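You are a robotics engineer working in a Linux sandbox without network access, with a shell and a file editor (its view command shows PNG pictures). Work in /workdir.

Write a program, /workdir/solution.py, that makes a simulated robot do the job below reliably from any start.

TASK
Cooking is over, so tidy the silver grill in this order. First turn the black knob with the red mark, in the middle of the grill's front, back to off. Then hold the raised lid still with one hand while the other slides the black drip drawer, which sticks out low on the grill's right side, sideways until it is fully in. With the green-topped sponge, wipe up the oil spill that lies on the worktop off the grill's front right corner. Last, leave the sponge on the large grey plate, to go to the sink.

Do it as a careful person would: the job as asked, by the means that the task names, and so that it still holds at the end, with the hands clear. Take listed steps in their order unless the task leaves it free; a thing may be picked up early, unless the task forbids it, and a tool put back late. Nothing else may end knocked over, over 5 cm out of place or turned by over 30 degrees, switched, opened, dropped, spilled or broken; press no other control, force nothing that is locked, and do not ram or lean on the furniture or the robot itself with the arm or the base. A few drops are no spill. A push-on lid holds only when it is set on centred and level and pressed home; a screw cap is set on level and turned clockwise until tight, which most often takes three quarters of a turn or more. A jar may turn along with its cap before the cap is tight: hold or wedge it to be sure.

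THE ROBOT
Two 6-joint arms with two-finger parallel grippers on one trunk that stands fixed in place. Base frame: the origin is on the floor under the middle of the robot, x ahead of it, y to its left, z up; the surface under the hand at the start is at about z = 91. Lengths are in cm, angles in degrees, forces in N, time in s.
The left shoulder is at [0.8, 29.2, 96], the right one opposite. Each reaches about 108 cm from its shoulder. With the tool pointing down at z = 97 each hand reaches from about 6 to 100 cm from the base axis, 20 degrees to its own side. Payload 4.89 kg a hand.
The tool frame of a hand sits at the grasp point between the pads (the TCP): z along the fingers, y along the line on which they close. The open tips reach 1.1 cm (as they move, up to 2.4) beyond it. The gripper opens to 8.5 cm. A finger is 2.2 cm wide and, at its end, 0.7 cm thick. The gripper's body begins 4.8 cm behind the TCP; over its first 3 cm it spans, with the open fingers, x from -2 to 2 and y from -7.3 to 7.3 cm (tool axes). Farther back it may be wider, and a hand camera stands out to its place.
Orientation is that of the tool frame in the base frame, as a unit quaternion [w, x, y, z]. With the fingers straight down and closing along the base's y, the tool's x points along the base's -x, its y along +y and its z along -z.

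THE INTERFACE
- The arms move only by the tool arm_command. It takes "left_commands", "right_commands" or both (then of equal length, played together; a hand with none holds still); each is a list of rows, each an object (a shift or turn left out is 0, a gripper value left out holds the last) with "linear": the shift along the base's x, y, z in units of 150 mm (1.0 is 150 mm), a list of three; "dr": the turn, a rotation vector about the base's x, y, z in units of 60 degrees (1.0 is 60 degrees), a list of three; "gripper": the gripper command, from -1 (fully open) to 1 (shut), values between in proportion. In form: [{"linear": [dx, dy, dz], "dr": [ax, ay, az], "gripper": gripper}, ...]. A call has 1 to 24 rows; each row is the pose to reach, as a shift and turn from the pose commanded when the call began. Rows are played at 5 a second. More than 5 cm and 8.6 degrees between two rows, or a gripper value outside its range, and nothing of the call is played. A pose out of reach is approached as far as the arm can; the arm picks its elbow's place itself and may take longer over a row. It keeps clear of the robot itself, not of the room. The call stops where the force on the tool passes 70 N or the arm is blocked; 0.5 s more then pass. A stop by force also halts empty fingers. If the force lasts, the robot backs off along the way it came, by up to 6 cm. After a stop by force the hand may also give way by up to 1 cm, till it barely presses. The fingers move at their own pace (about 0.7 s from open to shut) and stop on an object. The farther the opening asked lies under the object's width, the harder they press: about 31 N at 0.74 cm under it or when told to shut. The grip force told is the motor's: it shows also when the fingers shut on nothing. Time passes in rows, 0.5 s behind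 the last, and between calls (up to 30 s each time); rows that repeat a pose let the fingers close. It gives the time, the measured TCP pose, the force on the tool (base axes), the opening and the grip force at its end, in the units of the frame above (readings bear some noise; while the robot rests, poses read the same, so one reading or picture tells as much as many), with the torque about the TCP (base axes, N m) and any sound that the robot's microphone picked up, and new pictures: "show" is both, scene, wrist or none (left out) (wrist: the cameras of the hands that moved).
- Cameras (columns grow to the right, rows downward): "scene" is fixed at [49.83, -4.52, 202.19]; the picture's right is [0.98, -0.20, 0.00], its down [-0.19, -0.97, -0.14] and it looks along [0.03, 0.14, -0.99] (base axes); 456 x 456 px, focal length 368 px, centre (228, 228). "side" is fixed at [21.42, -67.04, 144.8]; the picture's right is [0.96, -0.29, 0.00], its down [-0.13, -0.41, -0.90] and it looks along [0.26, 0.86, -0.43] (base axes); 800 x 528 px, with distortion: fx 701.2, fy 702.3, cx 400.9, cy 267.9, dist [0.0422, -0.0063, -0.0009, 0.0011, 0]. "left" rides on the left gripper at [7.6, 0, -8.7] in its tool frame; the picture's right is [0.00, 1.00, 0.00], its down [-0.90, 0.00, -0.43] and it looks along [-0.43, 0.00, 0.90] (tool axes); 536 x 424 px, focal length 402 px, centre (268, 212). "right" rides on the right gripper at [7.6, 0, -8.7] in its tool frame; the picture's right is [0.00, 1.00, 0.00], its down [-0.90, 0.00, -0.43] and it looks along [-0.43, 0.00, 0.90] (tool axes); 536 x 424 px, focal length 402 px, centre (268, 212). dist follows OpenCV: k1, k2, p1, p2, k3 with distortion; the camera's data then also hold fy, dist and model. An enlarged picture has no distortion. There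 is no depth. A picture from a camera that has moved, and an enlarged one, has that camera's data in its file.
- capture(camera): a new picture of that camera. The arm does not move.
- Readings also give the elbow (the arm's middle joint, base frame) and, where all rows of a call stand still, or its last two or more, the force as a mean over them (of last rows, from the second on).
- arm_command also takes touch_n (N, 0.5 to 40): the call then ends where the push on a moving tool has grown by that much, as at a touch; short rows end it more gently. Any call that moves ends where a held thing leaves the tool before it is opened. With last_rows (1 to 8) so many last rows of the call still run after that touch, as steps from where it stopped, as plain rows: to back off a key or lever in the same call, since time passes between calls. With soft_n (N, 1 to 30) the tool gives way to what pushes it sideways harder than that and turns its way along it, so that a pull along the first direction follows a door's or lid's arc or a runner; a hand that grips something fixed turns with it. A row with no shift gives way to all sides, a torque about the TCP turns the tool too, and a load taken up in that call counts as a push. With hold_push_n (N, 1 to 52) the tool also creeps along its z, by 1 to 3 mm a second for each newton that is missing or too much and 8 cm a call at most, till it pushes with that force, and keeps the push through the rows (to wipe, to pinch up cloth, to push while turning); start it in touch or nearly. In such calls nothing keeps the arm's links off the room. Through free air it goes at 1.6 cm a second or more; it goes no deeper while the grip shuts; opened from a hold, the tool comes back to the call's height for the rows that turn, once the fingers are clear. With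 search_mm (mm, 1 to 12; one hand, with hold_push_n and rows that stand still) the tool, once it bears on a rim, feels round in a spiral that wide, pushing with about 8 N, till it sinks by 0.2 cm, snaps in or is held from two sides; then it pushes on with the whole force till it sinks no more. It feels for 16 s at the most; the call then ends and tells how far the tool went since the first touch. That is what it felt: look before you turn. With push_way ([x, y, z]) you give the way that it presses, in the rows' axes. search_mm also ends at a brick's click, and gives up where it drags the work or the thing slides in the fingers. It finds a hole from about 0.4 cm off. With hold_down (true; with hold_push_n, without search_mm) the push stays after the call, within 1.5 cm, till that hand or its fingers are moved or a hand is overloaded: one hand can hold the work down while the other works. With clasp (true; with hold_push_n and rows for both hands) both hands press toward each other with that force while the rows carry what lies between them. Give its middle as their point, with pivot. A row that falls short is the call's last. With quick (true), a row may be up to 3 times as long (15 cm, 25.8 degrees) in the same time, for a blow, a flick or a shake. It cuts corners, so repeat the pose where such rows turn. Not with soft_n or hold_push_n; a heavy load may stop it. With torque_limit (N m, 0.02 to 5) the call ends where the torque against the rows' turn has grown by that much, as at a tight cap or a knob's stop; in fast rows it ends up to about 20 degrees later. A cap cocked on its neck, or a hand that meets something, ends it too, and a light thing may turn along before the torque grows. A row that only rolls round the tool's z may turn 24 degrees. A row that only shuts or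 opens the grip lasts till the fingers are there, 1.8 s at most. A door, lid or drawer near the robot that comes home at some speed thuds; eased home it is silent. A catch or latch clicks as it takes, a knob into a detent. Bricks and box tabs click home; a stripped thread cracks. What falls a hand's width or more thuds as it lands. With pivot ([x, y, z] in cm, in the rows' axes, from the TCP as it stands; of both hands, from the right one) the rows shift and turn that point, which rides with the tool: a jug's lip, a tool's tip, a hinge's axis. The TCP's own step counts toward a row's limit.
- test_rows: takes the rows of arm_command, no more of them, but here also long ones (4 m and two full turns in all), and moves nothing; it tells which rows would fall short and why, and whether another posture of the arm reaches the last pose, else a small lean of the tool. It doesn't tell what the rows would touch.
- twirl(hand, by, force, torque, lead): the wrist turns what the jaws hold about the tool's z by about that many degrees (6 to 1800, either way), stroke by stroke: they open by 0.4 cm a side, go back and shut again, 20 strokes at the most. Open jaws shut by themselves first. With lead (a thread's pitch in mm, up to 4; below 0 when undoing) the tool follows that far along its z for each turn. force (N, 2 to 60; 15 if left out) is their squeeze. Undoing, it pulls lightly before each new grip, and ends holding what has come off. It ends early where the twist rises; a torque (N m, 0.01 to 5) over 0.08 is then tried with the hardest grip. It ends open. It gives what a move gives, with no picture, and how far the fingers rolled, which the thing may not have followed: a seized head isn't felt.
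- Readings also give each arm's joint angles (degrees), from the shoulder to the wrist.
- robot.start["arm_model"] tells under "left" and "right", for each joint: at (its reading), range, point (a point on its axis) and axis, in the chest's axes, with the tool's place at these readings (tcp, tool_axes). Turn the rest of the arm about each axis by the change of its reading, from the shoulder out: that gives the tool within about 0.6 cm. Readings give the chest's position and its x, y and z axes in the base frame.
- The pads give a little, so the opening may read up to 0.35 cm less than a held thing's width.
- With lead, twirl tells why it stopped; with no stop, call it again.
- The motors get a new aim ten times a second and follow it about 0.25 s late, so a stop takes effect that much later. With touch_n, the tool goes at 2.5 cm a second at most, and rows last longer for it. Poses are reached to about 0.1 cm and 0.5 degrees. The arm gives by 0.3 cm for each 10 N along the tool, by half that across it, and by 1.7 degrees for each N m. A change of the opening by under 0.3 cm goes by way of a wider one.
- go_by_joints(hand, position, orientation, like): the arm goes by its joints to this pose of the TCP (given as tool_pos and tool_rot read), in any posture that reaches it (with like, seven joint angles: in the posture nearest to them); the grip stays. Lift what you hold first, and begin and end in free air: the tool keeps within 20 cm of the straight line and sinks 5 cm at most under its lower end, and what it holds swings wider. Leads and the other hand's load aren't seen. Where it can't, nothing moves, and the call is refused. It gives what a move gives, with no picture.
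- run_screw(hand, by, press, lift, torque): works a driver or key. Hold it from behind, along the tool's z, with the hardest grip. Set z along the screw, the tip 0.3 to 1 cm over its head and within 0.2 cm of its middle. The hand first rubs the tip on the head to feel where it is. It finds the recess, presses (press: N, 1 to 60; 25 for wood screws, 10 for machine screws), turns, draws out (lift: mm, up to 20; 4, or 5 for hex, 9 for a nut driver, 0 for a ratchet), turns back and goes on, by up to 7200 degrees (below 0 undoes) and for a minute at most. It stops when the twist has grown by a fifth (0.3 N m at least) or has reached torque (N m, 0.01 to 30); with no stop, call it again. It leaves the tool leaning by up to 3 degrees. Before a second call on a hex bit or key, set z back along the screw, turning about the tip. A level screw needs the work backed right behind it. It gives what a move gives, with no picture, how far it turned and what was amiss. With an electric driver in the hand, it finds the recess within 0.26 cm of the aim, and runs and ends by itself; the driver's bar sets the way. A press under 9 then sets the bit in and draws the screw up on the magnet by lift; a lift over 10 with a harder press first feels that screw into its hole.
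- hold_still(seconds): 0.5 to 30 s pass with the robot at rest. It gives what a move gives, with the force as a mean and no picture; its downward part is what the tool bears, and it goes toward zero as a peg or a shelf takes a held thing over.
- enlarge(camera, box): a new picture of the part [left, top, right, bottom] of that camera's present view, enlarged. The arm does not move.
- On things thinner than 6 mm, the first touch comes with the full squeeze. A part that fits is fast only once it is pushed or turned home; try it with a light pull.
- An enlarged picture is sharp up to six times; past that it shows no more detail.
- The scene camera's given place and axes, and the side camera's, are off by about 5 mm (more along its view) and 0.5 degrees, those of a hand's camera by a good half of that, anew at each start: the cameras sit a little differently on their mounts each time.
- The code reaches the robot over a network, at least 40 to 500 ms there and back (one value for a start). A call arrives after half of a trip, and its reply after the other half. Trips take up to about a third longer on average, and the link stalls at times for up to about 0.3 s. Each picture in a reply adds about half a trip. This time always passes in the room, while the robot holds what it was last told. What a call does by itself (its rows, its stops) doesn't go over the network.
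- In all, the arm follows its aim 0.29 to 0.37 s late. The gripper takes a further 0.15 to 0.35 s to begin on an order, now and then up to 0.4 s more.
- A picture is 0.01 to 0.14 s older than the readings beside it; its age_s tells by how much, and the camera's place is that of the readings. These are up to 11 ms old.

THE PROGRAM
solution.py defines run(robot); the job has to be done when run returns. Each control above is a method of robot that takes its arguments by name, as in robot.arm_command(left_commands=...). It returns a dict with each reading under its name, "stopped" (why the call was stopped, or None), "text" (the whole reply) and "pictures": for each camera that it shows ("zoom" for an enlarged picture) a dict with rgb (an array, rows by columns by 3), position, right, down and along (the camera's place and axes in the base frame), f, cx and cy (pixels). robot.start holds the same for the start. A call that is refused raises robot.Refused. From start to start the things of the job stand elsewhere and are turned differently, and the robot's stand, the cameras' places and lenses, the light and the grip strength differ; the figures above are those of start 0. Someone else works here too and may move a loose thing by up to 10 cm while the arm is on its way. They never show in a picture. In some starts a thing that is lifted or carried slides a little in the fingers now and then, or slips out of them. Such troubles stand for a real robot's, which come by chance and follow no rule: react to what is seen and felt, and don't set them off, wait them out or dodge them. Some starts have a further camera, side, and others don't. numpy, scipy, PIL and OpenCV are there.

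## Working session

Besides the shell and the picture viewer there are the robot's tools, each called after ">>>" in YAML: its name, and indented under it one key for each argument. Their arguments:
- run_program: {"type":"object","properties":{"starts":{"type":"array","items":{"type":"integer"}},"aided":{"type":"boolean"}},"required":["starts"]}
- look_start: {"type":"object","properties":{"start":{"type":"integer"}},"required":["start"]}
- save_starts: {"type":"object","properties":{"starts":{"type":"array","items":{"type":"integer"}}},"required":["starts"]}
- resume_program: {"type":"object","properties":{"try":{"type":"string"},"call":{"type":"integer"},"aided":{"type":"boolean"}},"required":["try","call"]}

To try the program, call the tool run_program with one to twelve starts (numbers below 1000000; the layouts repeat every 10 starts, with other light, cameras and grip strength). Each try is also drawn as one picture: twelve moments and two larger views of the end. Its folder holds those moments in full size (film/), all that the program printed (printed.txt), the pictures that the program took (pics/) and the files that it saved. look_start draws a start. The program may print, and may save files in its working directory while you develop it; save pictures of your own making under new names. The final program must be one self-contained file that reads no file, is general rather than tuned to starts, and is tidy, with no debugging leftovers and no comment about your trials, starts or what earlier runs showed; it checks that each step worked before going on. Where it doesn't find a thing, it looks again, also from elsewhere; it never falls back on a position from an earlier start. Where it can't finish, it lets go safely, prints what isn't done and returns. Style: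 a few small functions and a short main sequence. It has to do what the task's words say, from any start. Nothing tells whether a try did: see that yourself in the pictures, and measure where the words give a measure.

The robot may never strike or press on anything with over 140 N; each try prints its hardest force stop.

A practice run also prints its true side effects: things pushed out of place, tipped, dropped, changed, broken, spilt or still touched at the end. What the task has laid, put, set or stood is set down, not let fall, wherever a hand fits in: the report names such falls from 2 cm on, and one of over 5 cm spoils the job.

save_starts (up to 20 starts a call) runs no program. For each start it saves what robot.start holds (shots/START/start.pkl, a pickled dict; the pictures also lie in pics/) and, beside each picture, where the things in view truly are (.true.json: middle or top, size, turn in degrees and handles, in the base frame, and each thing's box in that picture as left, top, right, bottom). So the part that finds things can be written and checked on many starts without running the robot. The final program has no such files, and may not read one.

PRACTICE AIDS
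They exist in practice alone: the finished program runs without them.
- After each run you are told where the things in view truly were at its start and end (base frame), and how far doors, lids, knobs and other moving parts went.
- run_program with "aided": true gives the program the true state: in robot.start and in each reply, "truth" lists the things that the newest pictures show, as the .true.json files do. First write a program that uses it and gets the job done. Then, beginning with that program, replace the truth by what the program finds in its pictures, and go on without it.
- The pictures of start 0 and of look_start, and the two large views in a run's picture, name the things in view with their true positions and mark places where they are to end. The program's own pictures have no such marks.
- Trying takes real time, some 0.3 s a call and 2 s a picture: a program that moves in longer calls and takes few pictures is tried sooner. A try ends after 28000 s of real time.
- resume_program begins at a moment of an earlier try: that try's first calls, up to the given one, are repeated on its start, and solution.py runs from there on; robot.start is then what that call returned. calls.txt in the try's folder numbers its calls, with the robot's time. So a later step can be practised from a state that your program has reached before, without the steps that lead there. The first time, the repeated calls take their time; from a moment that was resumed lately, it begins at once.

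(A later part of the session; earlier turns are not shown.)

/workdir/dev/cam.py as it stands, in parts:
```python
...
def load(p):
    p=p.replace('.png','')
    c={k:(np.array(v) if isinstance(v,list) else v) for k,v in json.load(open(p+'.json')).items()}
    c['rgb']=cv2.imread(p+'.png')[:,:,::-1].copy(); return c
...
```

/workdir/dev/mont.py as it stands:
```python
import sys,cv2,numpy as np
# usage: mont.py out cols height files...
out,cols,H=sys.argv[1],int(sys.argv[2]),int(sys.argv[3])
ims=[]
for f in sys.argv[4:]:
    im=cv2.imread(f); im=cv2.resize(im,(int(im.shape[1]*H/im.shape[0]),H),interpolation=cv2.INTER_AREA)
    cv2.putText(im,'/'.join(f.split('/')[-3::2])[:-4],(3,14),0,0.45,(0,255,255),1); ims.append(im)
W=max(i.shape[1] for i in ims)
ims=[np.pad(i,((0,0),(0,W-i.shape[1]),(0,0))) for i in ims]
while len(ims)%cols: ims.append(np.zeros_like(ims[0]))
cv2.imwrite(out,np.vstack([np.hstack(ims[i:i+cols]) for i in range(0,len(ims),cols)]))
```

View /workdir/pics/a.png

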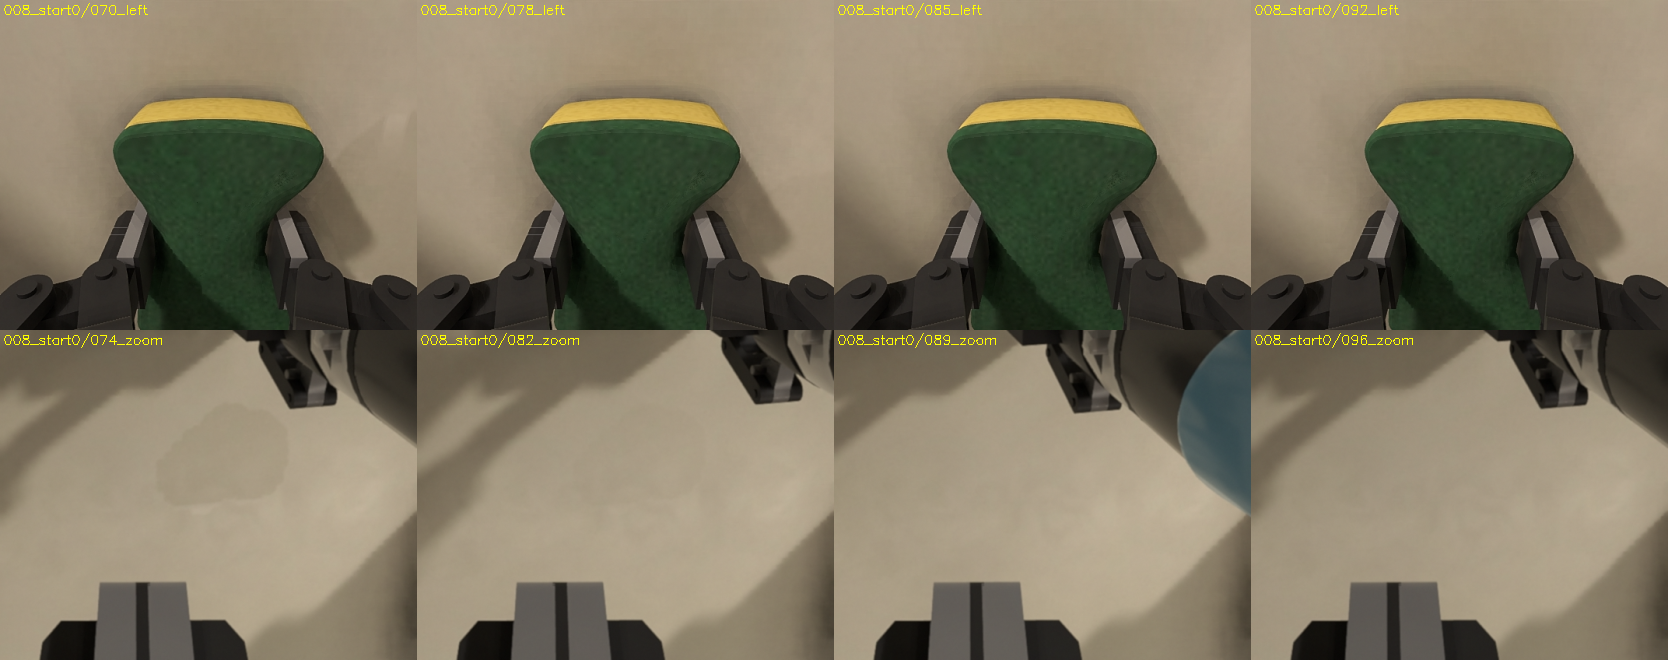

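>>> save_starts:
  starts: [20,21,22,23,24,25,26,27,28,29,30,31,32,33,34,35,36,37,38,39]

```text
shots/20: start.pkl, pics/000_scene.true.json, pics/000_right.true.json, pics/000_left.true.json, pics/000_side.true.json
shots/21: start.pkl, pics/000_scene.true.json, pics/000_right.true.json, pics/000_left.true.json, pics/000_side.true.json
shots/22: start.pkl, pics/000_scene.true.json, pics/000_right.true.json, pics/000_left.true.json, pics/000_side.true.json
shots/23: start.pkl, pics/000_scene.true.json, pics/000_right.true.json, pics/000_left.true.json, pics/000_side.true.json
shots/24: start.pkl, pics/000_scene.true.json, pics/000_right.true.json, pics/000_left.true.json, pics/000_side.true.json
shots/25: start.pkl, pics/000_scene.true.json, pics/000_right.true.json, pics/000_left.true.json, pics/000_side.true.json
shots/26: start.pkl, pics/000_scene.true.json, pics/000_right.true.json, pics/000_left.true.json, pics/000_side.true.json
shots/27: start.pkl, pics/000_scene.true.json, pics/000_right.true.json, pics/000_left.true.json, pics/000_side.true.json
shots/28: start.pkl, pics/000_scene.true.json, pics/000_right.true.json, pics/000_left.true.json, pics/000_side.true.json
shots/29: start.pkl, pics/000_scene.true.json, pics/000_right.true.json, pics/000_left.true.json, pics/000_side.true.json
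shots/30: start.pkl, pics/000_scene.true.json, pics/000_right.true.json, pics/000_left.true.json, pics/000_side.true.json
shots/31: start.pkl, pics/000_scene.true.json, pics/000_right.true.json, pics/000_left.true.json, pics/000_side.true.json
shots/32: start.pkl, pics/000_scene.true.json, pics/000_right.true.json, pics/000_left.true.json, pics/000_side.true.json
shots/33: start.pkl, pics/000_scene.true.json, pics/000_right.true.json, pics/000_left.true.json, pics/000_side.true.json
shots/34: start.pkl, pics/000_scene.true.json, pics/000_right.true.json, pics/000_left.true.json, pics/000_side.true.json
shots/35: start.pkl, pics/000_scene.true.json, pics/000_right.true.json, pics/000_left.true.json, pics/000_side.true.json
shots/36: start.pkl, pics/000_scene.true.json, pics/000_right.true.json, pics/000_left.true.json, pics/000_side.true.json
shots/37: start.pkl, pics/000_scene.true.json, pics/000_right.true.json, pics/000_left.true.json, pics/000_side.true.json
shots/38: start.pkl, pics/000_scene.true.json, pics/000_right.true.json, pics/000_left.true.json, pics/000_side.true.json
shots/39: start.pkl, pics/000_scene.true.json, pics/000_right.true.json, pics/000_left.true.json, pics/000_side.true.json
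```

>>> save_starts:
  starts: [40,41,42,43,44,45,46,47,48,49,50,51,52,53,54,55,56,57,58,59]

```text
shots/40: start.pkl, pics/000_scene.true.json, pics/000_right.true.json, pics/000_left.true.json, pics/000_side.true.json
shots/41: start.pkl, pics/000_scene.true.json, pics/000_right.true.json, pics/000_left.true.json, pics/000_side.true.json
shots/42: start.pkl, pics/000_scene.true.json, pics/000_right.true.json, pics/000_left.true.json, pics/000_side.true.json
shots/43: start.pkl, pics/000_scene.true.json, pics/000_right.true.json, pics/000_left.true.json, pics/000_side.true.json
shots/44: start.pkl, pics/000_scene.true.json, pics/000_right.true.json, pics/000_left.true.json, pics/000_side.true.json
shots/45: start.pkl, pics/000_scene.true.json, pics/000_right.true.json, pics/000_left.true.json, pics/000_side.true.json
shots/46: start.pkl, pics/000_scene.true.json, pics/000_right.true.json, pics/000_left.true.json, pics/000_side.true.json
shots/47: start.pkl, pics/000_scene.true.json, pics/000_right.true.json, pics/000_left.true.json, pics/000_side.true.json
shots/48: start.pkl, pics/000_scene.true.json, pics/000_right.true.json, pics/000_left.true.json, pics/000_side.true.json
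shots/49: start.pkl, pics/000_scene.true.json, pics/000_right.true.json, pics/000_left.true.json, pics/000_side.true.json
shots/50: start.pkl, pics/000_scene.true.json, pics/000_right.true.json, pics/000_left.true.json, pics/000_side.true.json
shots/51: start.pkl, pics/000_scene.true.json, pics/000_right.true.json, pics/000_left.true.json, pics/000_side.true.json
shots/52: start.pkl, pics/000_scene.true.json, pics/000_right.true.json, pics/000_left.true.json, pics/000_side.true.json
shots/53: start.pkl, pics/000_scene.true.json, pics/000_right.true.json, pics/000_left.true.json, pics/000_side.true.json
shots/54: start.pkl, pics/000_scene.true.json, pics/000_right.true.json, pics/000_left.true.json, pics/000_side.true.json
shots/55: start.pkl, pics/000_scene.true.json, pics/000_right.true.json, pics/000_left.true.json, pics/000_side.true.json
shots/56: start.pkl, pics/000_scene.true.json, pics/000_right.true.json, pics/000_left.true.json, pics/000_side.true.json
shots/57: start.pkl, pics/000_scene.true.json, pics/000_right.true.json, pics/000_left.true.json, pics/000_side.true.json
shots/58: start.pkl, pics/000_scene.true.json, pics/000_right.true.json, pics/000_left.true.json, pics/000_side.true.json
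shots/59: start.pkl, pics/000_scene.true.json, pics/000_right.true.json, pics/000_left.true.json, pics/000_side.true.json
```

```bash
cd /workdir
cat > dev/see.py <<'EOF'
import numpy as np, cv2
WORKTOP = 91.0

def sample(picture, points):
    """Colours of a grid of points in a picture; black where a point is out of view."""
    rays = points - picture["position"]
    depth = np.maximum(rays @ picture["along"], 1e-3)
    columns = picture["cx"] - 0.5 + picture["f"] * (rays @ picture["right"]) / depth
    rows = picture["cy"] - 0.5 + picture["f"] * (rays @ picture["down"]) / depth
    return cv2.remap(np.float32(picture["rgb"]), np.float32(columns), np.float32(rows), cv2.INTER_LINEAR)

def grid(centre, half, step, axes=np.eye(3)[:2]):
    ticks = np.arange(-round(half / step), round(half / step) + 1) * step
    return np.asarray(centre) + np.stack(np.meshgrid(ticks, ticks), -1) @ axes

def match_outline(feature, points, outline, yaws, contrast):
    step = points[0, 1, 0] - points[0, 0, 0]
    smooth = cv2.GaussianBlur(np.float32(feature), (0, 0), 1.2)
    slope = np.dstack(np.gradient(smooth)[::-1])
    slope /= np.hypot(np.linalg.norm(slope, axis=2, keepdims=True), contrast / 4)
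    half = int(np.linalg.norm(outline[0], axis=1).max() / step) + 2
    best = (-1, None, None)
    for yaw in yaws:
        c, s = np.cos(np.radians(yaw)), np.sin(np.radians(yaw)); turn = np.array([[c, s], [-s, c]])
        cells = np.round(outline[0] @ turn / step).astype(int) + half
        kernel = np.zeros((2 * half + 1, 2 * half + 1, 2), np.float32)
        np.add.at(kernel, (cells[:, 1], cells[:, 0]), outline[1] @ turn / len(cells))
        _, score, _, (column, row) = cv2.minMaxLoc(cv2.matchTemplate(slope, kernel, cv2.TM_CCORR))
        if score > best[0]:
            best = (score, points[row + half, column + half], yaw)
    return best

def rounded_box(half_x, half_y, radius):
    pts, normals = [], []
    corners = np.array([[1, 1], [-1, 1], [-1, -1], [1, -1], [1, 1]]) * [half_x - radius, half_y - radius]
    for k in range(4):
        for a in np.linspace(k, k + 1, int(radius * 8)) * np.pi / 2:
            normals.append([np.cos(a), np.sin(a)]); pts.append(corners[k])
        for p in np.linspace(corners[k], corners[k + 1], int(5 * np.linalg.norm(corners[k + 1] - corners[k]))):
            normals.append(normals[-1]); pts.append(p)
    return np.array(pts) + radius * np.array(normals), np.array(normals)
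EOF
cat > dev/data.py <<'EOF'
import pickle,json,glob,numpy as np
np.set_printoptions(precision=2,suppress=True,linewidth=200)
def start(s):
    d=pickle.load(open(f'/workdir/shots/{s}/start.pkl','rb')); T={}
    for f in glob.glob(f'/workdir/shots/{s%10}/pics/*.true.json')+glob.glob(f'/workdir/shots/{s}/pics/*.true.json'):
        for t in json.load(open(f))['things']: T[t['name']]=t
    off=np.array(T['grill lid']['pivot'])-[83.2,15,102.2]
    return d,T,off
EOF
cat > /tmp/t.py <<'EOF'
import sys,time; sys.path.insert(0,'/workdir/dev')
from see import *; from data import *
G=rounded_box(11.3,15.3,2.8); P=rounded_box(13.35,13.35,13.35)
R=[]
for s in range(60):
    d,T,off=start(s); pic=d['pictures']['scene']
    pts=grid([70,15,100.75],60,0.5); rgb=sample(pic,pts)
    sc,p,yaw=match_outline(np.log(rgb.max(2)+10),pts,G,np.arange(-40,41,2),0.6)
    pts=grid([45,20,93.4],62,0.5); rgb=sample(pic,pts)+10
    s2,p2,_=match_outline(np.log(rgb[...,0]/rgb[...,2]),pts,P,[0],0.1)
    rgb=sample(d['pictures']['left'],pts)+10
    s3,p3,_=match_outline(np.log(rgb[...,0]/rgb[...,2]),pts,P,[0],0.1)
    pl=np.array(T['dinner plate']['centre'])
    R.append([s,sc,*(p-off-[70,15,0])[:2],yaw,s2,*(p2-pl)[:2],s3,*(p3-pl)[:2],'side' in d['pictures'],any('dist' in d['pictures'][c] for c in ['scene','left','right'])])
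R=np.array(R); print(R.min(0)); print(R.max(0)); print(np.median(R,0))
print(R[(np.abs(R[:,[2,3,6,7,9,10]]).max(1)>2)|(R[:,1]<0.5)])
EOF
python3 /tmp/t.py
```

```text
[  0.     0.42  -1.    -2.5   -2.     0.52 -16.5   -1.6    0.38  -0.5   -0.7    1.     0.  ]
[59.    0.7  28.5   6.5   2.    0.88  1.8   2.    0.89  0.8   0.5   1.    0.  ]
[29.5   0.57  0.75  0.    0.    0.81  0.    0.    0.64  0.    0.    1.    0.  ]
[[  6.     0.54   2.5    0.5    0.     0.69   1.8    0.9    0.6    0.3   -0.1    1.     0.  ]
 [  7.     0.59  27.     1.5   -2.     0.83   0.    -0.5    0.86  -0.5    0.     1.     0.  ]
 [  8.     0.48  28.    -1.    -2.     0.68   0.8    1.5    0.42  -0.2   -0.5    1.     0.  ]
 [ 11.     0.6   28.5    1.     0.     0.8    1.     0.     0.79  -0.5    0.     1.     0.  ]
 [ 16.     0.57  26.5    0.     2.     0.73  -0.7   -0.6    0.62   0.3   -0.1    1.     0.  ]
 [ 19.     0.5    0.5   -0.5    0.     0.79   0.     0.     0.62   0.     0.     1.     0.  ]
 [ 22.     0.57  27.     1.    -2.     0.68   0.5   -0.5    0.75   0.5    0.     1.     0.  ]
 [ 37.     0.42  28.     0.    -2.     0.74 -16.5    0.5    0.85   0.     0.     1.     0.  ]
 [ 39.     0.53  28.    -2.5    0.     0.58   0.    -1.5    0.65   0.     0.5    1.     0.  ]
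 [ 40.     0.58  26.     4.     0.     0.81  -1.5   -0.5    0.82   0.     0.5    1.     0.  ]
 [ 44.     0.61  27.    -1.     0.     0.84  -0.5   -0.2    0.59   0.    -0.7    1.     0.  ]
 [ 46.     0.44  22.5    1.     0.     0.64  -0.2    0.4    0.62   0.3   -0.1    1.     0.  ]
 [ 59.     0.44  22.     6.5    2.     0.64   0.    -0.5    0.87   0.     0.     1.     0.  ]]
```

```bash
cd /workdir; cat > dev/main.py <<'EOF'
"""Tidy the grill: knob off, drip drawer in while the lid is held, oil wiped up, sponge on the plate."""
from contextlib import contextmanager, suppress

import cv2
import numpy as np
from scipy.spatial.transform import Rotation

X, Y, Z = np.eye(3)
WORKTOP = 91.0

# The grill, measured from the worktop under its cooking plate's middle: x to its back, y to its left.
COOKING_PLATE = (11.25, 15.3, 2.8)      # half depth, half width, corner radius
COOKING_HEIGHT, COOKING_RIM = 9.75, 1.6
KNOB = np.array([-13.8, 0.1, 4.9])      # middle of the front edge of the knob's fin
KNOB_SLANT, MARK_RADIUS = 10.0, 1.05
PILOT_LAMP = np.array([-12.3, 3.6, 2.25])
LID_HINGE, LID_RADIUS = np.array([13.15, 0.0, 11.2]), 30.9
DRAWER_HOME, DRAWER_TRAVEL = np.array([1.95, -19.25, 1.4]), 9.5     # home: fingertips on the shut drawer
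CLEAR_LANE = -25.0                      # a hand passes the grill's front freely at this x

SPONGE_TOP, SPONGE_AREA, SPONGE_SQUEEZE = WORKTOP + 3.2, 54.0, 4.2
CARRY_HEIGHT = SPONGE_TOP + 4.6
PLATE_RIM, PLATE_RADIUS = WORKTOP + 2.4, 13.35

OPEN, FINGERTIP = 8.5, 2.35
CAMERA_PLACE, CAMERA_TILT = np.array([7.6, 0.0, -8.7]), 25.5
GIVE = 0.02                             # cm that the arm gives for each newton
REST = {"left": np.array([36.0, 20.0, 134.0]), "right": np.array([40.0, -34.0, 138.0])}


class Trouble(Exception):
    """Something was not found or did not work."""


def require(condition, trouble):
    if not condition:
        raise Trouble(trouble)


# ---------------------------------------------------------------- geometry

def turn(order, *degrees):
    """Rotation matrix of turns about a frame's own axes."""
    return Rotation.from_euler(order, np.squeeze(degrees), degrees=True).as_matrix()


def pointing(along, closing):
    """Tool axes with the fingers along one way, closing as nearly as possible along another."""
    z = np.divide(along, np.linalg.norm(along))
    x = np.cross(closing, z)
    x /= np.linalg.norm(x)
    return np.column_stack([x, np.cross(z, x), z])


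def downward(closing_yaw=90.0):
    return pointing(-Z, turn("Z", closing_yaw) @ X)


class Grill:
    """Where the grill stands; turns its own coordinates into the robot's and back."""

    def __init__(self, middle, yaw):
        self.origin, self.yaw, self.axes = np.array([*middle[:2], WORKTOP]), yaw, turn("Z", yaw)

    def at(self, local):
        return self.origin + np.asarray(local) @ self.axes.T

    def local(self, points):
        return (points - self.origin) @ self.axes


# ---------------------------------------------------------------- moving

class Arm:
    """One arm, moved by absolute poses of its TCP."""

    def __init__(self, robot, hand):
        self.robot, self.hand = robot, hand
        self.note(robot.start)

    def note(self, reply):
        self.position = np.array(reply[f"{self.hand}_tool_pos"])
        self.axes = Rotation.from_quat(np.roll(reply[f"{self.hand}_tool_rot"], -1)).as_matrix()
        self.force = np.array(reply[f"{self.hand}_ft_force"])
        self.width, self.squeeze = reply[f"{self.hand}_grip_width"], reply[f"{self.hand}_finger_force"]

    def commands(self, poses, **more):
        rows = [{"linear": ((position - self.position) / 15).tolist(),
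                 "dr": (Rotation.from_matrix(axes @ self.axes.T).as_rotvec(degrees=True) / 60).tolist(), **more}
                for position, axes in poses]
        return {f"{self.hand}_commands": rows}

    def follow(self, poses, **options):
        """Go through the poses; True if a touch that was asked for ended the move."""
        for first in range(0, len(poses), 24):
            reply = self.robot.arm_command(**self.commands(poses[first:first + 24]), **options)
            self.note(reply)
            dbg_reply(self, reply)  #DBG
            if reply["stopped"]:
                require("touch_n" in options and "as was asked" in reply["stopped"], reply["stopped"])
                return True
        return False

    def move(self, position, axes=None, step=4.0, **options):
        """Go straight to a pose, in rows no longer than step."""
        shift = position - self.position
        swing = Rotation.from_matrix((self.axes if axes is None else axes) @ self.axes.T).as_rotvec()
        count = int(max(np.linalg.norm(shift) / step, np.degrees(np.linalg.norm(swing)) / 7)) + 1
        parts = [*np.linspace(0, 1, count + 1)[1:], 1]
        return self.follow([(self.position + part * shift, Rotation.from_rotvec(part * swing).as_matrix() @ self.axes)
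                            for part in parts], **options)

    def move_to_height(self, height, **options):
        return self.move(np.array([*self.position[:2], height]), **options)

    def move_by_joints(self, position, axes, posture):
        orientation = np.roll(Rotation.from_matrix(axes).as_quat(), 1).tolist()
        self.note(self.robot.go_by_joints(hand=self.hand, position=list(position), orientation=orientation,
                                          like=posture))

    def reaches(self, position, axes):
        return "every row is in reach" in self.robot.test_rows(**self.commands([(position, axes)]))["text"]

    def grip(self, width):
        still = [(self.position, self.axes)] * 3
        self.note(self.robot.arm_command(**self.commands(still, gripper=1 - 2 * width / OPEN)))
        dbg('grip', self.hand, width, self.width, self.squeeze, self.force, self.position)  #DBG

    def ease(self):
        """Give way to what is gripped until it no longer pushes on the hand."""
        for _ in range(3):
            if np.linalg.norm(self.force) > 5:
                self.move(self.position + GIVE * self.force)
                dbg('eased', self.force, self.position)  #DBG

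    def rest(self):
        self.move(REST[self.hand], downward())

    def picture(self):
        return self.robot.capture(camera=self.hand)["pictures"][self.hand]

    def look(self, eye, target, across=Y):
        """A picture of the target, taken with the hand's camera at eye."""
        axes = pointing(target - eye, across) @ turn("Y", CAMERA_TILT)
        self.move(eye - axes @ CAMERA_PLACE, axes)
        return self.picture()


@contextmanager
def wrist_raised(arm):
    """Flip the left wrist over, so that the hand can lie low and level with the wrist clear of the worktop."""
    upright = (REST["left"], downward(), [15, -14, 0, 75, 60, 90, 15])
    halfway = ([38.0, -3.0, 130.0], pointing([0.1, -1, 0], -X), [14, -7, 0, 95, -3, -19, 0])
    flipped = ([44.0, 15.0, 122.0], pointing([1, 0, -0.4], -Y), [30, -10, 0, 98, -25, -120, 12])
    arm.rest()
    arm.move_by_joints(*halfway)
    arm.move_by_joints(*flipped)
    try:
        yield
    finally:
        arm.move(*flipped[:2])
        arm.move_by_joints(*halfway)
        arm.move_by_joints(*upright)


# ---------------------------------------------------------------- seeing

def grid(middle, half, step, ways=(X, Y)):
    """A square of points on a plane."""
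    ticks = np.arange(-round(half / step), round(half / step) + 1) * step
    return middle + np.dstack(np.meshgrid(ticks, ticks)) @ np.array(ways)


def colours(picture, points):
    """Logarithms of red, green and blue at a grid of points; what is out of view is black."""
    rays = points - picture["position"]
    scale = picture["f"] / np.maximum(rays @ picture["along"], 1e-3)
    columns = picture["cx"] - 0.5 + scale * (rays @ picture["right"])
    rows = picture["cy"] - 0.5 + scale * (rays @ picture["down"])
    rgb = cv2.remap(np.float32(picture["rgb"]), np.float32(columns), np.float32(rows), cv2.INTER_LINEAR)
    return np.moveaxis(np.log(rgb + 10), -1, 0)


def patches(mask, points):
    """The points of each connected patch of the mask, without specks, the largest first."""
    count, labels = cv2.connectedComponents(cv2.morphologyEx(np.uint8(mask), cv2.MORPH_OPEN, np.ones((3, 3))))
    return sorted((points[labels == label] for label in range(1, count)), key=len, reverse=True)


def rounded_box(half_x, half_y, radius):
    """Points round a rounded rectangle, and their outward normals."""
    corners = np.array([[1, 1], [-1, 1], [-1, -1], [1, -1], [1, 1]]) * [half_x - radius, half_y - radius]
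    centres, angles = [], []
    for quarter, (corner, next_corner) in enumerate(zip(corners, corners[1:])):
        bend = np.linspace(quarter, quarter + 1, int(8 * radius)) * np.pi / 2
        side = np.linspace(corner, next_corner, int(5 * np.linalg.norm(next_corner - corner)))
        centres += [corner] * len(bend) + list(side)
        angles += list(bend) + [bend[-1]] * len(side)
    normals = np.column_stack([np.cos(angles), np.sin(angles)])
    return np.array(centres) + radius * normals, normals


def match_outline(shade, contrast, points, outline, normals):
    """How well (up to 1) and where the outline best fits a rise of the shade from inside to outside."""
    slope = np.dstack(np.gradient(cv2.GaussianBlur(shade, (0, 0), 1.2))[::-1])
    slope /= np.hypot(np.linalg.norm(slope, axis=2, keepdims=True), contrast / 4)
    cells = np.round(outline / (points[0, 1, 0] - points[0, 0, 0])).astype(int)
    half = np.abs(cells).max()
    template = np.zeros((2 * half + 1, 2 * half + 1, 2), np.float32)
    np.add.at(template, (cells[:, 1] + half, cells[:, 0] + half), normals / len(cells))
    _, fit, _, (column, row) = cv2.minMaxLoc(cv2.matchTemplate(slope, template, cv2.TM_CCORR))
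    return fit, points[row + half, column + half]


def see_grill(picture, near, half, step, yaws):
    """The grill, by the outline of its dark cooking plate."""
    points = grid([*near[:2], WORKTOP + COOKING_HEIGHT], half, step)
    brightness = colours(picture, points).max(axis=0)
    to_camera = picture["position"] - points.mean(axis=(0, 1))
    rim_shift = to_camera[:2] * COOKING_RIM / (to_camera[2] + COOKING_RIM)
    matches = []
    for yaw in yaws:
        outline, normals = (part @ turn("Z", yaw)[:2, :2].T for part in rounded_box(*COOKING_PLATE))
        outline[normals @ to_camera[:2] > np.sum(normals * outline, axis=1)] += rim_shift
        matches.append((*match_outline(brightness, 0.6, points, outline, normals), yaw))
    fit, middle, yaw = max(matches, key=lambda match: match[0])
    dbg('grill', fit, middle, yaw)  #DBG
    return Grill(middle, yaw) if fit > 0.35 else None


def knob_axes(grill):
    """Axes of the knob when off: x up along its fin, y to the right, z into the grill."""
    return grill.axes @ turn("Y", KNOB_SLANT) @ pointing(X, -Y)


def see_knob(picture, grill):
    """The middle of the knob's fin, and how far clockwise from straight up its red mark points."""
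    up, right, _ = knob_axes(grill).T
    points = grid(grill.at(KNOB), 3.0, 0.03, (right, up))
    red, green, blue = colours(picture, points)
    redness = red - np.maximum(green, blue)
    marks = patches(redness > max(0.4, 0.6 * redness.max()), points)
    require(marks and 60 < len(marks[0]) < 800, "the knob's red mark was not found")
    mark = marks[0].mean(axis=0)
    way = np.linalg.eigh(np.cov(marks[0].T))[1][:, -1]
    way *= np.sign(way @ (up + right))
    dbg('knob', redness.max(), len(marks[0]), mark - MARK_RADIUS * way, np.degrees(np.arctan2(way @ right, way @ up)))  #DBG
    return mark - MARK_RADIUS * way, np.degrees(np.arctan2(way @ right, way @ up))


def lamp_is_lit(picture, grill):
    red, green, _ = colours(picture, grid(grill.at(PILOT_LAMP), 1.5, 0.05, knob_axes(grill).T[:2]))
    dbg('lamp', np.sum((green - red > 0.3) & (green > np.log(160))), np.exp(green[green - red > 0.3].max(initial=0)))  #DBG
    return np.sum((green - red > 0.3) & (green > np.log(160))) > 20


def see_lid_handle(picture, grill):
    """The middle of the lid's dark handle bar, sought along its arc round the hinge."""
    leans = np.radians(np.arange(-5, 40, 0.1))
    arc = LID_HINGE + LID_RADIUS * (np.outer(np.sin(leans), X) + np.outer(np.cos(leans), Z))
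    bars = grill.at(arc[:, None] + np.outer(np.linspace(-10, 10, 41), Y))
    aside = np.cross(bars - picture["position"], grill.axes @ Y)
    aside /= np.linalg.norm(aside, axis=2, keepdims=True)

    def brightness(offsets):
        return np.mean([colours(picture, bars + offset * aside).mean(axis=(0, 2)) for offset in offsets], axis=0)

    flank = np.linspace(1.1, 1.7, 4)
    contrast = np.minimum(brightness(flank), brightness(-flank)) - brightness(np.linspace(-1, 1, 11))
    dbg('handle', contrast.max(), np.degrees(leans[contrast.argmax()]), grill.at(arc[contrast.argmax()]))  #DBG
    require(contrast.max() > 0.25, "the lid's handle was not found")
    return grill.at(arc[contrast.argmax()])


def see_sponge(picture, near, half=45.0, step=0.25):
    """The middle of the sponge's green top and the yaw of its short side."""
    points = grid([*near[:2], SPONGE_TOP], half, step)
    red, green, blue = colours(picture, points)
    for patch in patches((green - red > 0.2) & (green - blue > 0.12), points):
        middle, (length, width), yaw = cv2.minAreaRect(np.float32(patch[:, :2]))
        dbg('sponge', len(patch) * step ** 2, np.array(middle), length, width, yaw)  #DBG
        if 0.7 < len(patch) * step ** 2 / SPONGE_AREA < 1.4 and max(length, width) < 11.5:
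            return np.array([*middle, SPONGE_TOP]), (yaw + 90 * (length > width)) % 180
    return None


def see_plate(picture, near, half=60.0):
    """The middle of the large plate, whose grey is bluer than the worktop."""
    points = grid([*near[:2], PLATE_RIM], half, 0.4)
    red, _, blue = colours(picture, points)
    fit, middle = match_outline(red - blue, 0.1, points, *rounded_box(*[PLATE_RADIUS] * 3))
    dbg('plate', fit, middle)  #DBG
    return middle if fit > 0.45 else None


def see_oil(picture, near, half, tint):
    """Patches of the worktop that are more olive than the rest by the given tint, the largest first."""
    points = grid([*near[:2], WORKTOP], half, 0.2)
    red, green, blue = (cv2.GaussianBlur(part, (0, 0), 1) for part in colours(picture, points))
    lit = green > np.percentile(green, 80) - 1.0
    olive, orange = (shade - np.median(shade[lit]) for shade in (green - blue, red - green))
    by_sponge = cv2.dilate(np.uint8(orange < -0.3), np.ones((15, 15))) > 0
    found = patches(lit & (olive > tint) & (orange < 0.01) & ~by_sponge, points)
    dbg('oil', [(round(len(p) * 0.04, 1), p.mean(axis=0)[:2].round(1).tolist()) for p in found[:4]])  #DBG
    return found


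def first_seen(name, sightings):
    """The first sighting that found something; the later looks are then never taken."""
    for seen in sightings:
        if seen is not None:
            return seen
    raise Trouble(f"the {name} was not found")


def find_grill(arm):
    """Look along the worktop for the grill, then measure it from squarely in front."""
    views = ((np.array([32.0, eye_y, 148.0]), np.array([75.0, y, 100.0])) for eye_y, y in ((20, 20), (0, -5), (30, 45)))
    rough = first_seen("grill", (see_grill(arm.look(eye, target), target, 50, 0.5, np.arange(-40, 41, 2))
                                 for eye, target in views))
    pictures = (arm.look(rough.at([x, 0, 50]), rough.at([2, 0, COOKING_HEIGHT]), rough.axes @ Y) for x in (-28, -36))
    return first_seen("grill", (see_grill(picture, rough.origin, 24, 0.1, rough.yaw + np.arange(-3, 3.1, 0.25))
                                for picture in pictures))


# ---------------------------------------------------------------- the job

class Job:
    """The left hand turns the knob, holds the lid and wipes; the right one pushes the drawer and watches."""

    def __init__(self, robot):
        self.robot, self.left, self.right = robot, Arm(robot, "left"), Arm(robot, "right")
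        self.grill = self.spill = None

    def measure_grill(self):
        for arm in (self.right, self.left):
            arm.rest()
            arm.grip(OPEN)
        self.grill = find_grill(self.left)

    def turn_knob_off(self):
        self.measure_grill()
        arm, grill = self.left, self.grill
        view = (grill.at(KNOB + [-14, 0, 13]), grill.at(KNOB), grill.axes @ -Y)
        with wrist_raised(arm):
            arm.grip(2.2)
            for tries_left in (2, 1, 0):
                picture = arm.look(*view)
                seen, angle = see_knob(picture, grill)
                if abs(angle) < 8 and not lamp_is_lit(picture, grill):
                    return
                require(tries_left, "the knob did not go to off")
                twist_fin(arm, grill.at([KNOB[0], grill.local(seen)[1], KNOB[2]]), knob_axes(grill), angle)

    def close_drawer(self):
        self.measure_grill()
        with lid_held(self.left, self.grill):
            push_drawer(self.right, self.grill)

    def views(self, target):
        """Pictures of a place on the worktop from the right hand, the scene camera, then from elsewhere."""
        for x, aside, height in ((-8, 0, 140), (4, 12, 132), (-14, -12, 145)):
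            eye = np.array([np.clip(target[0] + x, 34, 55), np.clip(target[1] - 25, -34, -15), height])
            yield self.right.look(eye, target + aside * Y)
            yield self.robot.capture(camera="scene")["pictures"]["scene"]

    def pick_sponge(self):
        if not holds_sponge(self.left):
            let_go(self.left)
            self.left.rest()
            near = self.grill.at([CLEAR_LANE, -12, 0])
            grasp_sponge(self.left, *first_seen("sponge", (see_sponge(view, near) for view in self.views(near))))

    def carry_sponge(self, target, axes=None):
        """Carry the sponge low over the worktop, passing in front of the grill."""
        self.left.move_to_height(CARRY_HEIGHT, step=1.5)
        ends = self.grill.local(np.array([self.left.position, target]))
        ends[:, 0] = np.minimum(ends[:, 0], CLEAR_LANE)
        for place, turned in zip([*self.grill.at(ends), target], (None, axes, axes)):
            self.left.move(np.array([*place[:2], CARRY_HEIGHT]), turned, step=2.5)
        require(holds_sponge(self.left), "the sponge slipped out of the fingers")

    def wipe_spill(self):
        if self.spill is None:
            self.left.rest()
            near = self.grill.at([-COOKING_PLATE[0] - 2, -COOKING_PLATE[1] - 15, 0])
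            self.spill = first_seen("oil spill", (patch for view in self.views(near)
                                                  for patch in see_oil(view, near, 22, 0.2) if len(patch) > 150))
        middle, oil = self.spill.mean(axis=0), self.spill
        self.pick_sponge()
        for _ in range(4):
            self.right.rest()
            path = wiping_path(self.grill, oil)
            self.carry_sponge(path[0], downward(self.grill.yaw + 180 * (self.left.axes[0, 1] < 0)))
            wipe_along(self.left, path)
            self.carry_sponge(self.grill.at([CLEAR_LANE, self.grill.local(middle)[1] + 20, 0]))
            left_over = see_oil(next(self.views(middle)), middle, 12, 0.1)
            if not left_over:
                return
            oil = np.vstack(left_over)
        raise Trouble("some oil is left")

    def put_sponge_on_plate(self):
        self.pick_sponge()
        plate = self.find_plate(self.grill.at([-33, 15, 0]))
        for _ in range(4):
            self.carry_sponge(plate)
            plate = self.find_plate(plate)
            if np.linalg.norm((plate - self.left.position)[:2]) < 1.5:
                break
        touched = self.left.move_to_height(SPONGE_TOP, step=0.3, touch_n=2.5)
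        require(touched and holds_sponge(self.left), "the sponge did not come down on the plate")
        let_go(self.left)
        picture = self.left.look(np.array([*plate[:2], 135.0]) - 8 * X, plate)
        sponge, plate = see_sponge(picture, plate), see_plate(picture, plate)
        self.left.rest()
        require(sponge and plate is not None and np.linalg.norm((sponge[0] - plate)[:2]) < 4,
                "the sponge does not lie in the plate")

    def find_plate(self, near):
        return first_seen("plate", (see_plate(view, near) for view in self.views(near)))


def twist_fin(arm, fin, knob, angle):
    """Grip the knob's fin, which stands at the given angle, and turn it upright."""
    def pose(roll, depth):
        axes = knob @ turn("ZYX", roll, -12, -12)       # leaning, to keep the knuckles off the worktop
        return fin + 0.4 * knob[:, 2] + (depth - 0.4 - FINGERTIP) * axes[:, 2], axes

    before, axes = pose(angle, -1.5)
    arm.move(before + 6 * Z - 2 * knob[:, 2], axes)
    try:
        require(not arm.move(before, axes, step=0.5, touch_n=5), "something is in the way to the knob")
        require(arm.move(*pose(angle, 2.0), step=0.2, touch_n=4), "the knob was not felt")
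        dbg('knob depth', (arm.position - pose(angle, 0)[0]) @ axes[:, 2], arm.force)  #DBG
        arm.move(arm.position - 0.1 * axes[:, 2])
        arm.grip(0)
        require(0.4 < arm.width < 1.5, "the knob's fin is not between the fingers")
        for stage in np.array_split(np.full(20, -angle / 20), 4):
            arm.ease()
            pivot = arm.position + (FINGERTIP - 0.4) * arm.axes[:, 2]
            turns = [knob @ turn("Z", roll) @ knob.T for roll in np.cumsum(stage)]
            arm.follow([(pivot + by @ (arm.position - pivot), by @ arm.axes) for by in turns])
            dbg('turned', arm.force, arm.width)  #DBG
    finally:
        arm.grip(2.2)
        arm.move(arm.position - 2.5 * arm.axes[:, 2], step=1)
        arm.move(arm.position + 6 * Z - 2 * knob[:, 2])


@contextmanager
def lid_held(arm, grill):
    """Hold the lid by its handle bar, as near to its middle as the arm reaches."""
    handle = see_lid_handle(arm.look(grill.at([-20, 0, 22]), grill.at([22, 0, 38]), grill.axes @ Y), grill)
    grips = [(handle + grill.axes @ Y * aside, grill.axes @ turn("Y", dip) @ pointing(X, Z))
             for aside, dip in ((0, 16), (4, 14), (8, 12), (11, 10))]
    bar, axes = first_seen("way to the lid's handle", (grip for grip in grips
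                                                       if arm.reaches(grip[0] - 0.7 * grip[1][:, 2], grip[1])))
    arm.grip(5.0)
    arm.move(bar - 22 * axes[:, 2], axes)
    try:
        arm.move(bar - 9 * axes[:, 2], axes, step=2.5)
        require(not arm.move(bar - 1.1 * axes[:, 2], axes, step=0.5, touch_n=5), "the hand met the lid too soon")
        arm.grip(0)
        require(1.6 < arm.width < 2.8, "the lid's handle is not between the fingers")
        arm.ease()
        yield
    finally:
        arm.grip(5.0)
        arm.move(bar - 25 * axes[:, 2], axes, step=2.5)
        arm.rest()


def push_drawer(arm, grill):
    """Push the drawer's handle with the shut fingertips until the drawer is felt to be home."""
    axes = grill.axes @ pointing([0.6, 0.35, -0.7], [-0.7, 0, -0.6])
    inward = grill.axes @ Y
    home = grill.at(DRAWER_HOME) - FINGERTIP * axes[:, 2]
    outside = home - (DRAWER_TRAVEL + 2.5) * inward
    arm.grip(0)
    arm.move(outside + 15 * Z, axes)
    try:
        arm.move(outside + 5 * Z, axes)
        require(not arm.move(outside, axes, step=0.5, touch_n=5), "something lies beside the drawer")
        stopped = (arm.move(home - 1.5 * inward, axes, step=0.5, touch_n=15)
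                   or arm.move(home + 1.8 * inward, axes, step=0.15, touch_n=10))
        dbg('drawer', stopped, (arm.position - home) @ inward, arm.force, arm.position)  #DBG
        require(stopped and abs((arm.position - home) @ inward) < 0.9, "the drawer did not go fully in")
    finally:
        arm.move(arm.position - 3 * inward, step=1)
        arm.move(outside + 15 * Z, axes)
        arm.rest()
        arm.grip(OPEN)


def holds_sponge(arm):
    return abs(arm.width - SPONGE_SQUEEZE) < 1 and arm.squeeze > 2


def grasp_sponge(arm, middle, yaw):
    """Come down over the sponge, following it if it has moved, and squeeze it gently across its width."""
    height = 20
    for _ in range(8):
        arm.move(middle + height * Z, downward(yaw))
        seen = see_sponge(arm.picture(), middle, 20, 0.1)
        require(seen or height < 20, "the sponge is no longer where it was seen")
        steady = seen and np.linalg.norm(seen[0] - middle) < 1
        if seen:
            middle, yaw = seen[0], yaw + (seen[1] - yaw + 90) % 180 - 90
        if steady and height < 20:
            break
        height = 8 if seen else 20
    require(not arm.move(middle, downward(yaw), step=0.5, touch_n=5), "a finger met something over the sponge")
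    arm.grip(SPONGE_SQUEEZE)
    require(holds_sponge(arm), "the sponge is not between the fingers")


def wiping_path(grill, oil):
    """Overlapping strokes to and fro along the grill's side, which run well past the oil at both ends."""
    (near, right, _), (far, left, _) = grill.local(oil).min(axis=0), grill.local(oil).max(axis=0)
    inset = min(1.5, (left - right) / 2)
    lanes = np.linspace(left - inset, right + inset, int((left - right) / 3) + 1)
    return grill.at([[x, y, 0] for y in [*lanes, *lanes[::-1]] for x in (near - 5, far + 5, near - 5)])


def wipe_along(arm, path):
    """Set the sponge down and rub it along the path with a steady push."""
    require(arm.move_to_height(SPONGE_TOP - 1, step=0.3, touch_n=3), "the worktop was not felt")
    for place in path[1:]:
        arm.move(np.array([*place[:2], arm.position[2]]), step=1.6, hold_push_n=7)
        require(holds_sponge(arm), "the sponge slipped out of the fingers")
    dbg('wiped', arm.position, arm.force, arm.squeeze, arm.axes[:, 2])  #DBG


def let_go(arm):
    """Open the hand and lift it clear of the worktop."""
    arm.grip(OPEN)
    arm.move_to_height(max(arm.position[2], WORKTOP + 18), step=2)


def attempt(robot, step, tries=4):
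    """Carry out a step, starting it anew after trouble; the last trouble if it never worked."""
    for _ in range(tries):
        try:
            return step()
        except (Trouble, robot.Refused) as error:
            trouble = str(error)
            print(f"Trouble: {trouble}")
    return trouble


def run(robot):
    job = Job(robot)
    steps = [("turn the knob off", job.turn_knob_off),
             ("slide the drawer in while holding the lid", job.close_drawer),
             ("wipe up the oil", job.wipe_spill),
             ("leave the sponge on the plate", job.put_sponge_on_plate)]
    for index, (_, step) in enumerate(steps):
        if attempt(robot, step):
            with suppress(Trouble, robot.Refused):
                if holds_sponge(job.left):
                    job.left.move_to_height(SPONGE_TOP, step=0.3, touch_n=3)
                let_go(job.left)
            print("Not done: " + "; ".join(name for name, _ in steps[index:]))
            return
    print("The grill is tidy.")
EOF
cat > dev/dbg.py <<'EOF'


def dbg(*a):
    with open('dbg.txt', 'a') as f:
        print(*[np.round(x, 2) if isinstance(x, (float, np.floating, np.ndarray)) else x for x in a], file=f)


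def dbg_reply(arm, reply):
    more = [l[:70] for l in reply['text'].split('\n') if not l.startswith(('left', 'right', 'chest', 'time'))]
    if more: dbg('   t', reply['time_s'], arm.hand, arm.position, arm.force, more)
EOF
cat > dev/build.sh <<'EOF'
cd /workdir
if [ "$1" = final ]; then grep -v '#DBG' dev/main.py > solution.py; else cat dev/main.py dev/dbg.py > solution.py; fi
python3 -c "import ast;ast.parse(open('/workdir/solution.py').read())"
EOF
sh dev/build.sh
```

```text
(no output)
```

>>> run_program:
  starts: [9]

```text
start 9: the program ran to its end; ended at 263 s after 120 calls; force stops 0; side effects: none; picture: runs/011_start9/film.png
truly, at the start (base frame, cm): function dial middle [57.2, 15.2, 95.7], turned to 80.5 degrees (shut 0.0, open 80.0); grill lid middle [90.1, 15.0, 120.4], turned to 90.0 degrees (shut 0.0, open 90.0); drip drawer middle [72.0, -5.2, 92.9], slid to 9.0 (shut 0.0, open 9.5); sponge middle [45.2, 8.3, 92.6]; dinner plate middle [37.0, 31.0, 92.2], turned -90.0 degrees
truly, at the end (base frame, cm): function dial middle [57.2, 15.2, 95.7], turned to 0.1 degrees (shut 0.0, open 80.0); grill lid middle [90.1, 15.0, 120.4], turned to 90.0 degrees (shut 0.0, open 90.0); drip drawer middle [72.0, 3.8, 92.9], slid to 0.0 (shut 0.0, open 9.5); sponge middle [36.6, 30.7, 93.2]; dinner plate middle [37.0, 31.0, 92.2], turned -90.0 degrees; heat dial middle [57.2, 8.0, 95.6], turned to 216.0 degrees (shut 0.0, open 216.0)
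truly, parts that move: function dial turns from 0 (shut) to 80 (open) degrees: 80.5 at the start, 0.1 to 80.5 on the way, 0.1 at the end; grill lid turns from 0 (shut) to 90 (open) degrees: 90 at the start, 90 to 90 on the way, 90 at the end; drip drawer slides from 0 (shut) to 95 (open) mm: 90 at the start, -0 to 90 on the way, 0 at the end; heat dial turns from 0 (shut) to 216 (open) degrees: 216 at the start, 216 to 216 on the way, 216 at the end; upper grill plate turns from 0 (shut) to 21 (open) degrees: 3.7 at the start, 1.1 to 3.7 on the way, 1.1 at the end; middle cabinet drawer slides from 0 (shut) to 475 (open) mm: 0 at the start, 0 to 0 on the way, 0 at the end; kettle switch turns from 0 (shut) to 14 (open) degrees: 0 at the start, 0 to 0 on the way, 0 at the end; wall cupboard light button slides from 0 (shut) to 2 (open) mm: -0 at the start, -0 to -0 on the way, -0 at the end
The grill is tidy.
```

```bash
cd /workdir; d=$(ls -d runs/* | tail -1); ls $d; cat $d/dbg.txt; python3 dev/mont.py pics/a.png 5 260 $(ls $d/pics/*.png | grep -v 000_)
```

```text
calls.txt
dbg.txt
film
film.png
pics
printed.txt
solution.py
grip right 8.5 8.5 0.0 [-1.5 -0.1  0.2] [ 39.94 -33.87 137.93]
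grip left 8.5 8.53 0.1 [ 0.4 -0.6 -0.6] [ 36.    19.97 133.98]
grill 0.77 [ 71.    15.   100.75] 0
grill 0.63 [ 71.    15.2  100.75] -0.5
grip left 2.2 2.2 0.0 [ 0.   0.  -0.1] [ 43.98  14.97 122.01]
knob 1.4 171 [57.06 15.04 95.12] 74.35
   t 36.9 left [55.08 14.71 96.99] [0.2 0.7 0.7] ['stopped in row 10 (left hand): the force on the tool changed by as muc']
knob depth -0.04 [0.2 0.7 0.7]
grip left 0 0.91 32.4 [-3.5 -2.9 -0.6] [54.84 14.62 96.81]
turned [-2.9 -2.6 -0.5] 0.91
turned [-3.5  1.  -0.1] 0.91
turned [-3.   1.6  0.6] 0.91
   t 48.4 left [54.84 15.57 96.9 ] [-2.4  5.6  0.7] ['heard: click']
turned [-2.4  5.6  0.7] 0.91
grip left 2.2 2.15 0.0 [-0.2  0.8  0.6] [54.84 15.57 96.91]
knob 0.89 137 [57.09 15.07 95.27] 1.17
lamp 0 109.32
grip right 8.5 8.5 0.0 [-0.7 -0.7  0.4] [ 40.   -34.03 138.  ]
grip left 8.5 8.51 0.1 [-0.1 -0.6  0.3] [ 36.    20.07 133.99]
grill 0.76 [ 71.    15.   100.75] 0
grill 0.61 [ 71.    15.2  100.75] -0.5
handle 0.47 20.9 [ 95.17  14.99 131.07]
grip left 5.0 5.01 0.0 [-0.2 -0.7 -0.5] [ 60.35  15.24 120.02]
grip left 0 2.13 33.6 [-1.1  0.4 -5.8] [ 94.28  15.11 131.06]
eased [-2.8 -0.9 -5. ] [ 94.29  15.11 131.05]
eased [-1.4 -0.5 -2. ] [ 94.29  15.11 131.05]
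grip right 0 0.0 24.7 [ 0.1 -0.3  0.6] [ 40.03 -34.04 137.98]
   t 119.8 right [71.35 -5.11 94.06] [ 2.1 -3.6 -1. ] ['heard: thud', 'stopped in row 13 (right hand): the force on the tool changed by as mu']
drawer True -0.22 [ 2.1 -3.6 -1. ] [71.35 -5.11 94.06]
grip right 8.5 8.53 0.1 [-0.1 -0.6 -0.5] [ 40.14 -33.98 138.07]
grip left 5.0 4.99 0.2 [-0.4 -0.3 -0.5] [ 94.28  15.12 131.05]
oil [(36.4, [57.5, -19.0])]
grip left 8.5 8.46 0.1 [ 0.3 -0.3 -0.2] [ 36.    20.04 133.97]
sponge 58.94 [44.51  7.91] 9.52 6.29 77.47
sponge 60.4 [44.92  7.97] 9.49 6.46 76.61
sponge 61.2 [44.94  7.98] 9.58 6.47 76.5
grip left 4.2 4.41 7.8 [0.1 0.1 5.4] [45.04  8.15 94.38]
   t 179.0 left [ 49.44 -16.3   94.78] [ 0.4 -0.2  1.6] ['stopped in row 17 (left hand): the force on the tool changed by as muc']
wiped [ 49.81 -16.34  93.99] [ 4.7 -0.3  6.9] 7.8 [ 0.01 -0.01 -1.  ]
oil []
plate 0.44 [36.13 30.89 93.4 ]
plate 0.52 [36.53 30.89 93.4 ]
plate 0.72 [36.53 31.29 93.4 ]
   t 251.9 left [36.61 30.79 95.44] [-0.3  0.7  1.4] ['stopped in row 14 (left hand): the force on the tool changed by as muc']
grip left 8.5 8.51 0.1 [-0.9 -0.7  0.8] [36.61 30.79 95.41]
sponge 62.5 [36.66 30.79] 6.25 9.5 0.0
plate 0.82 [36.93 31.29 93.4 ]
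```

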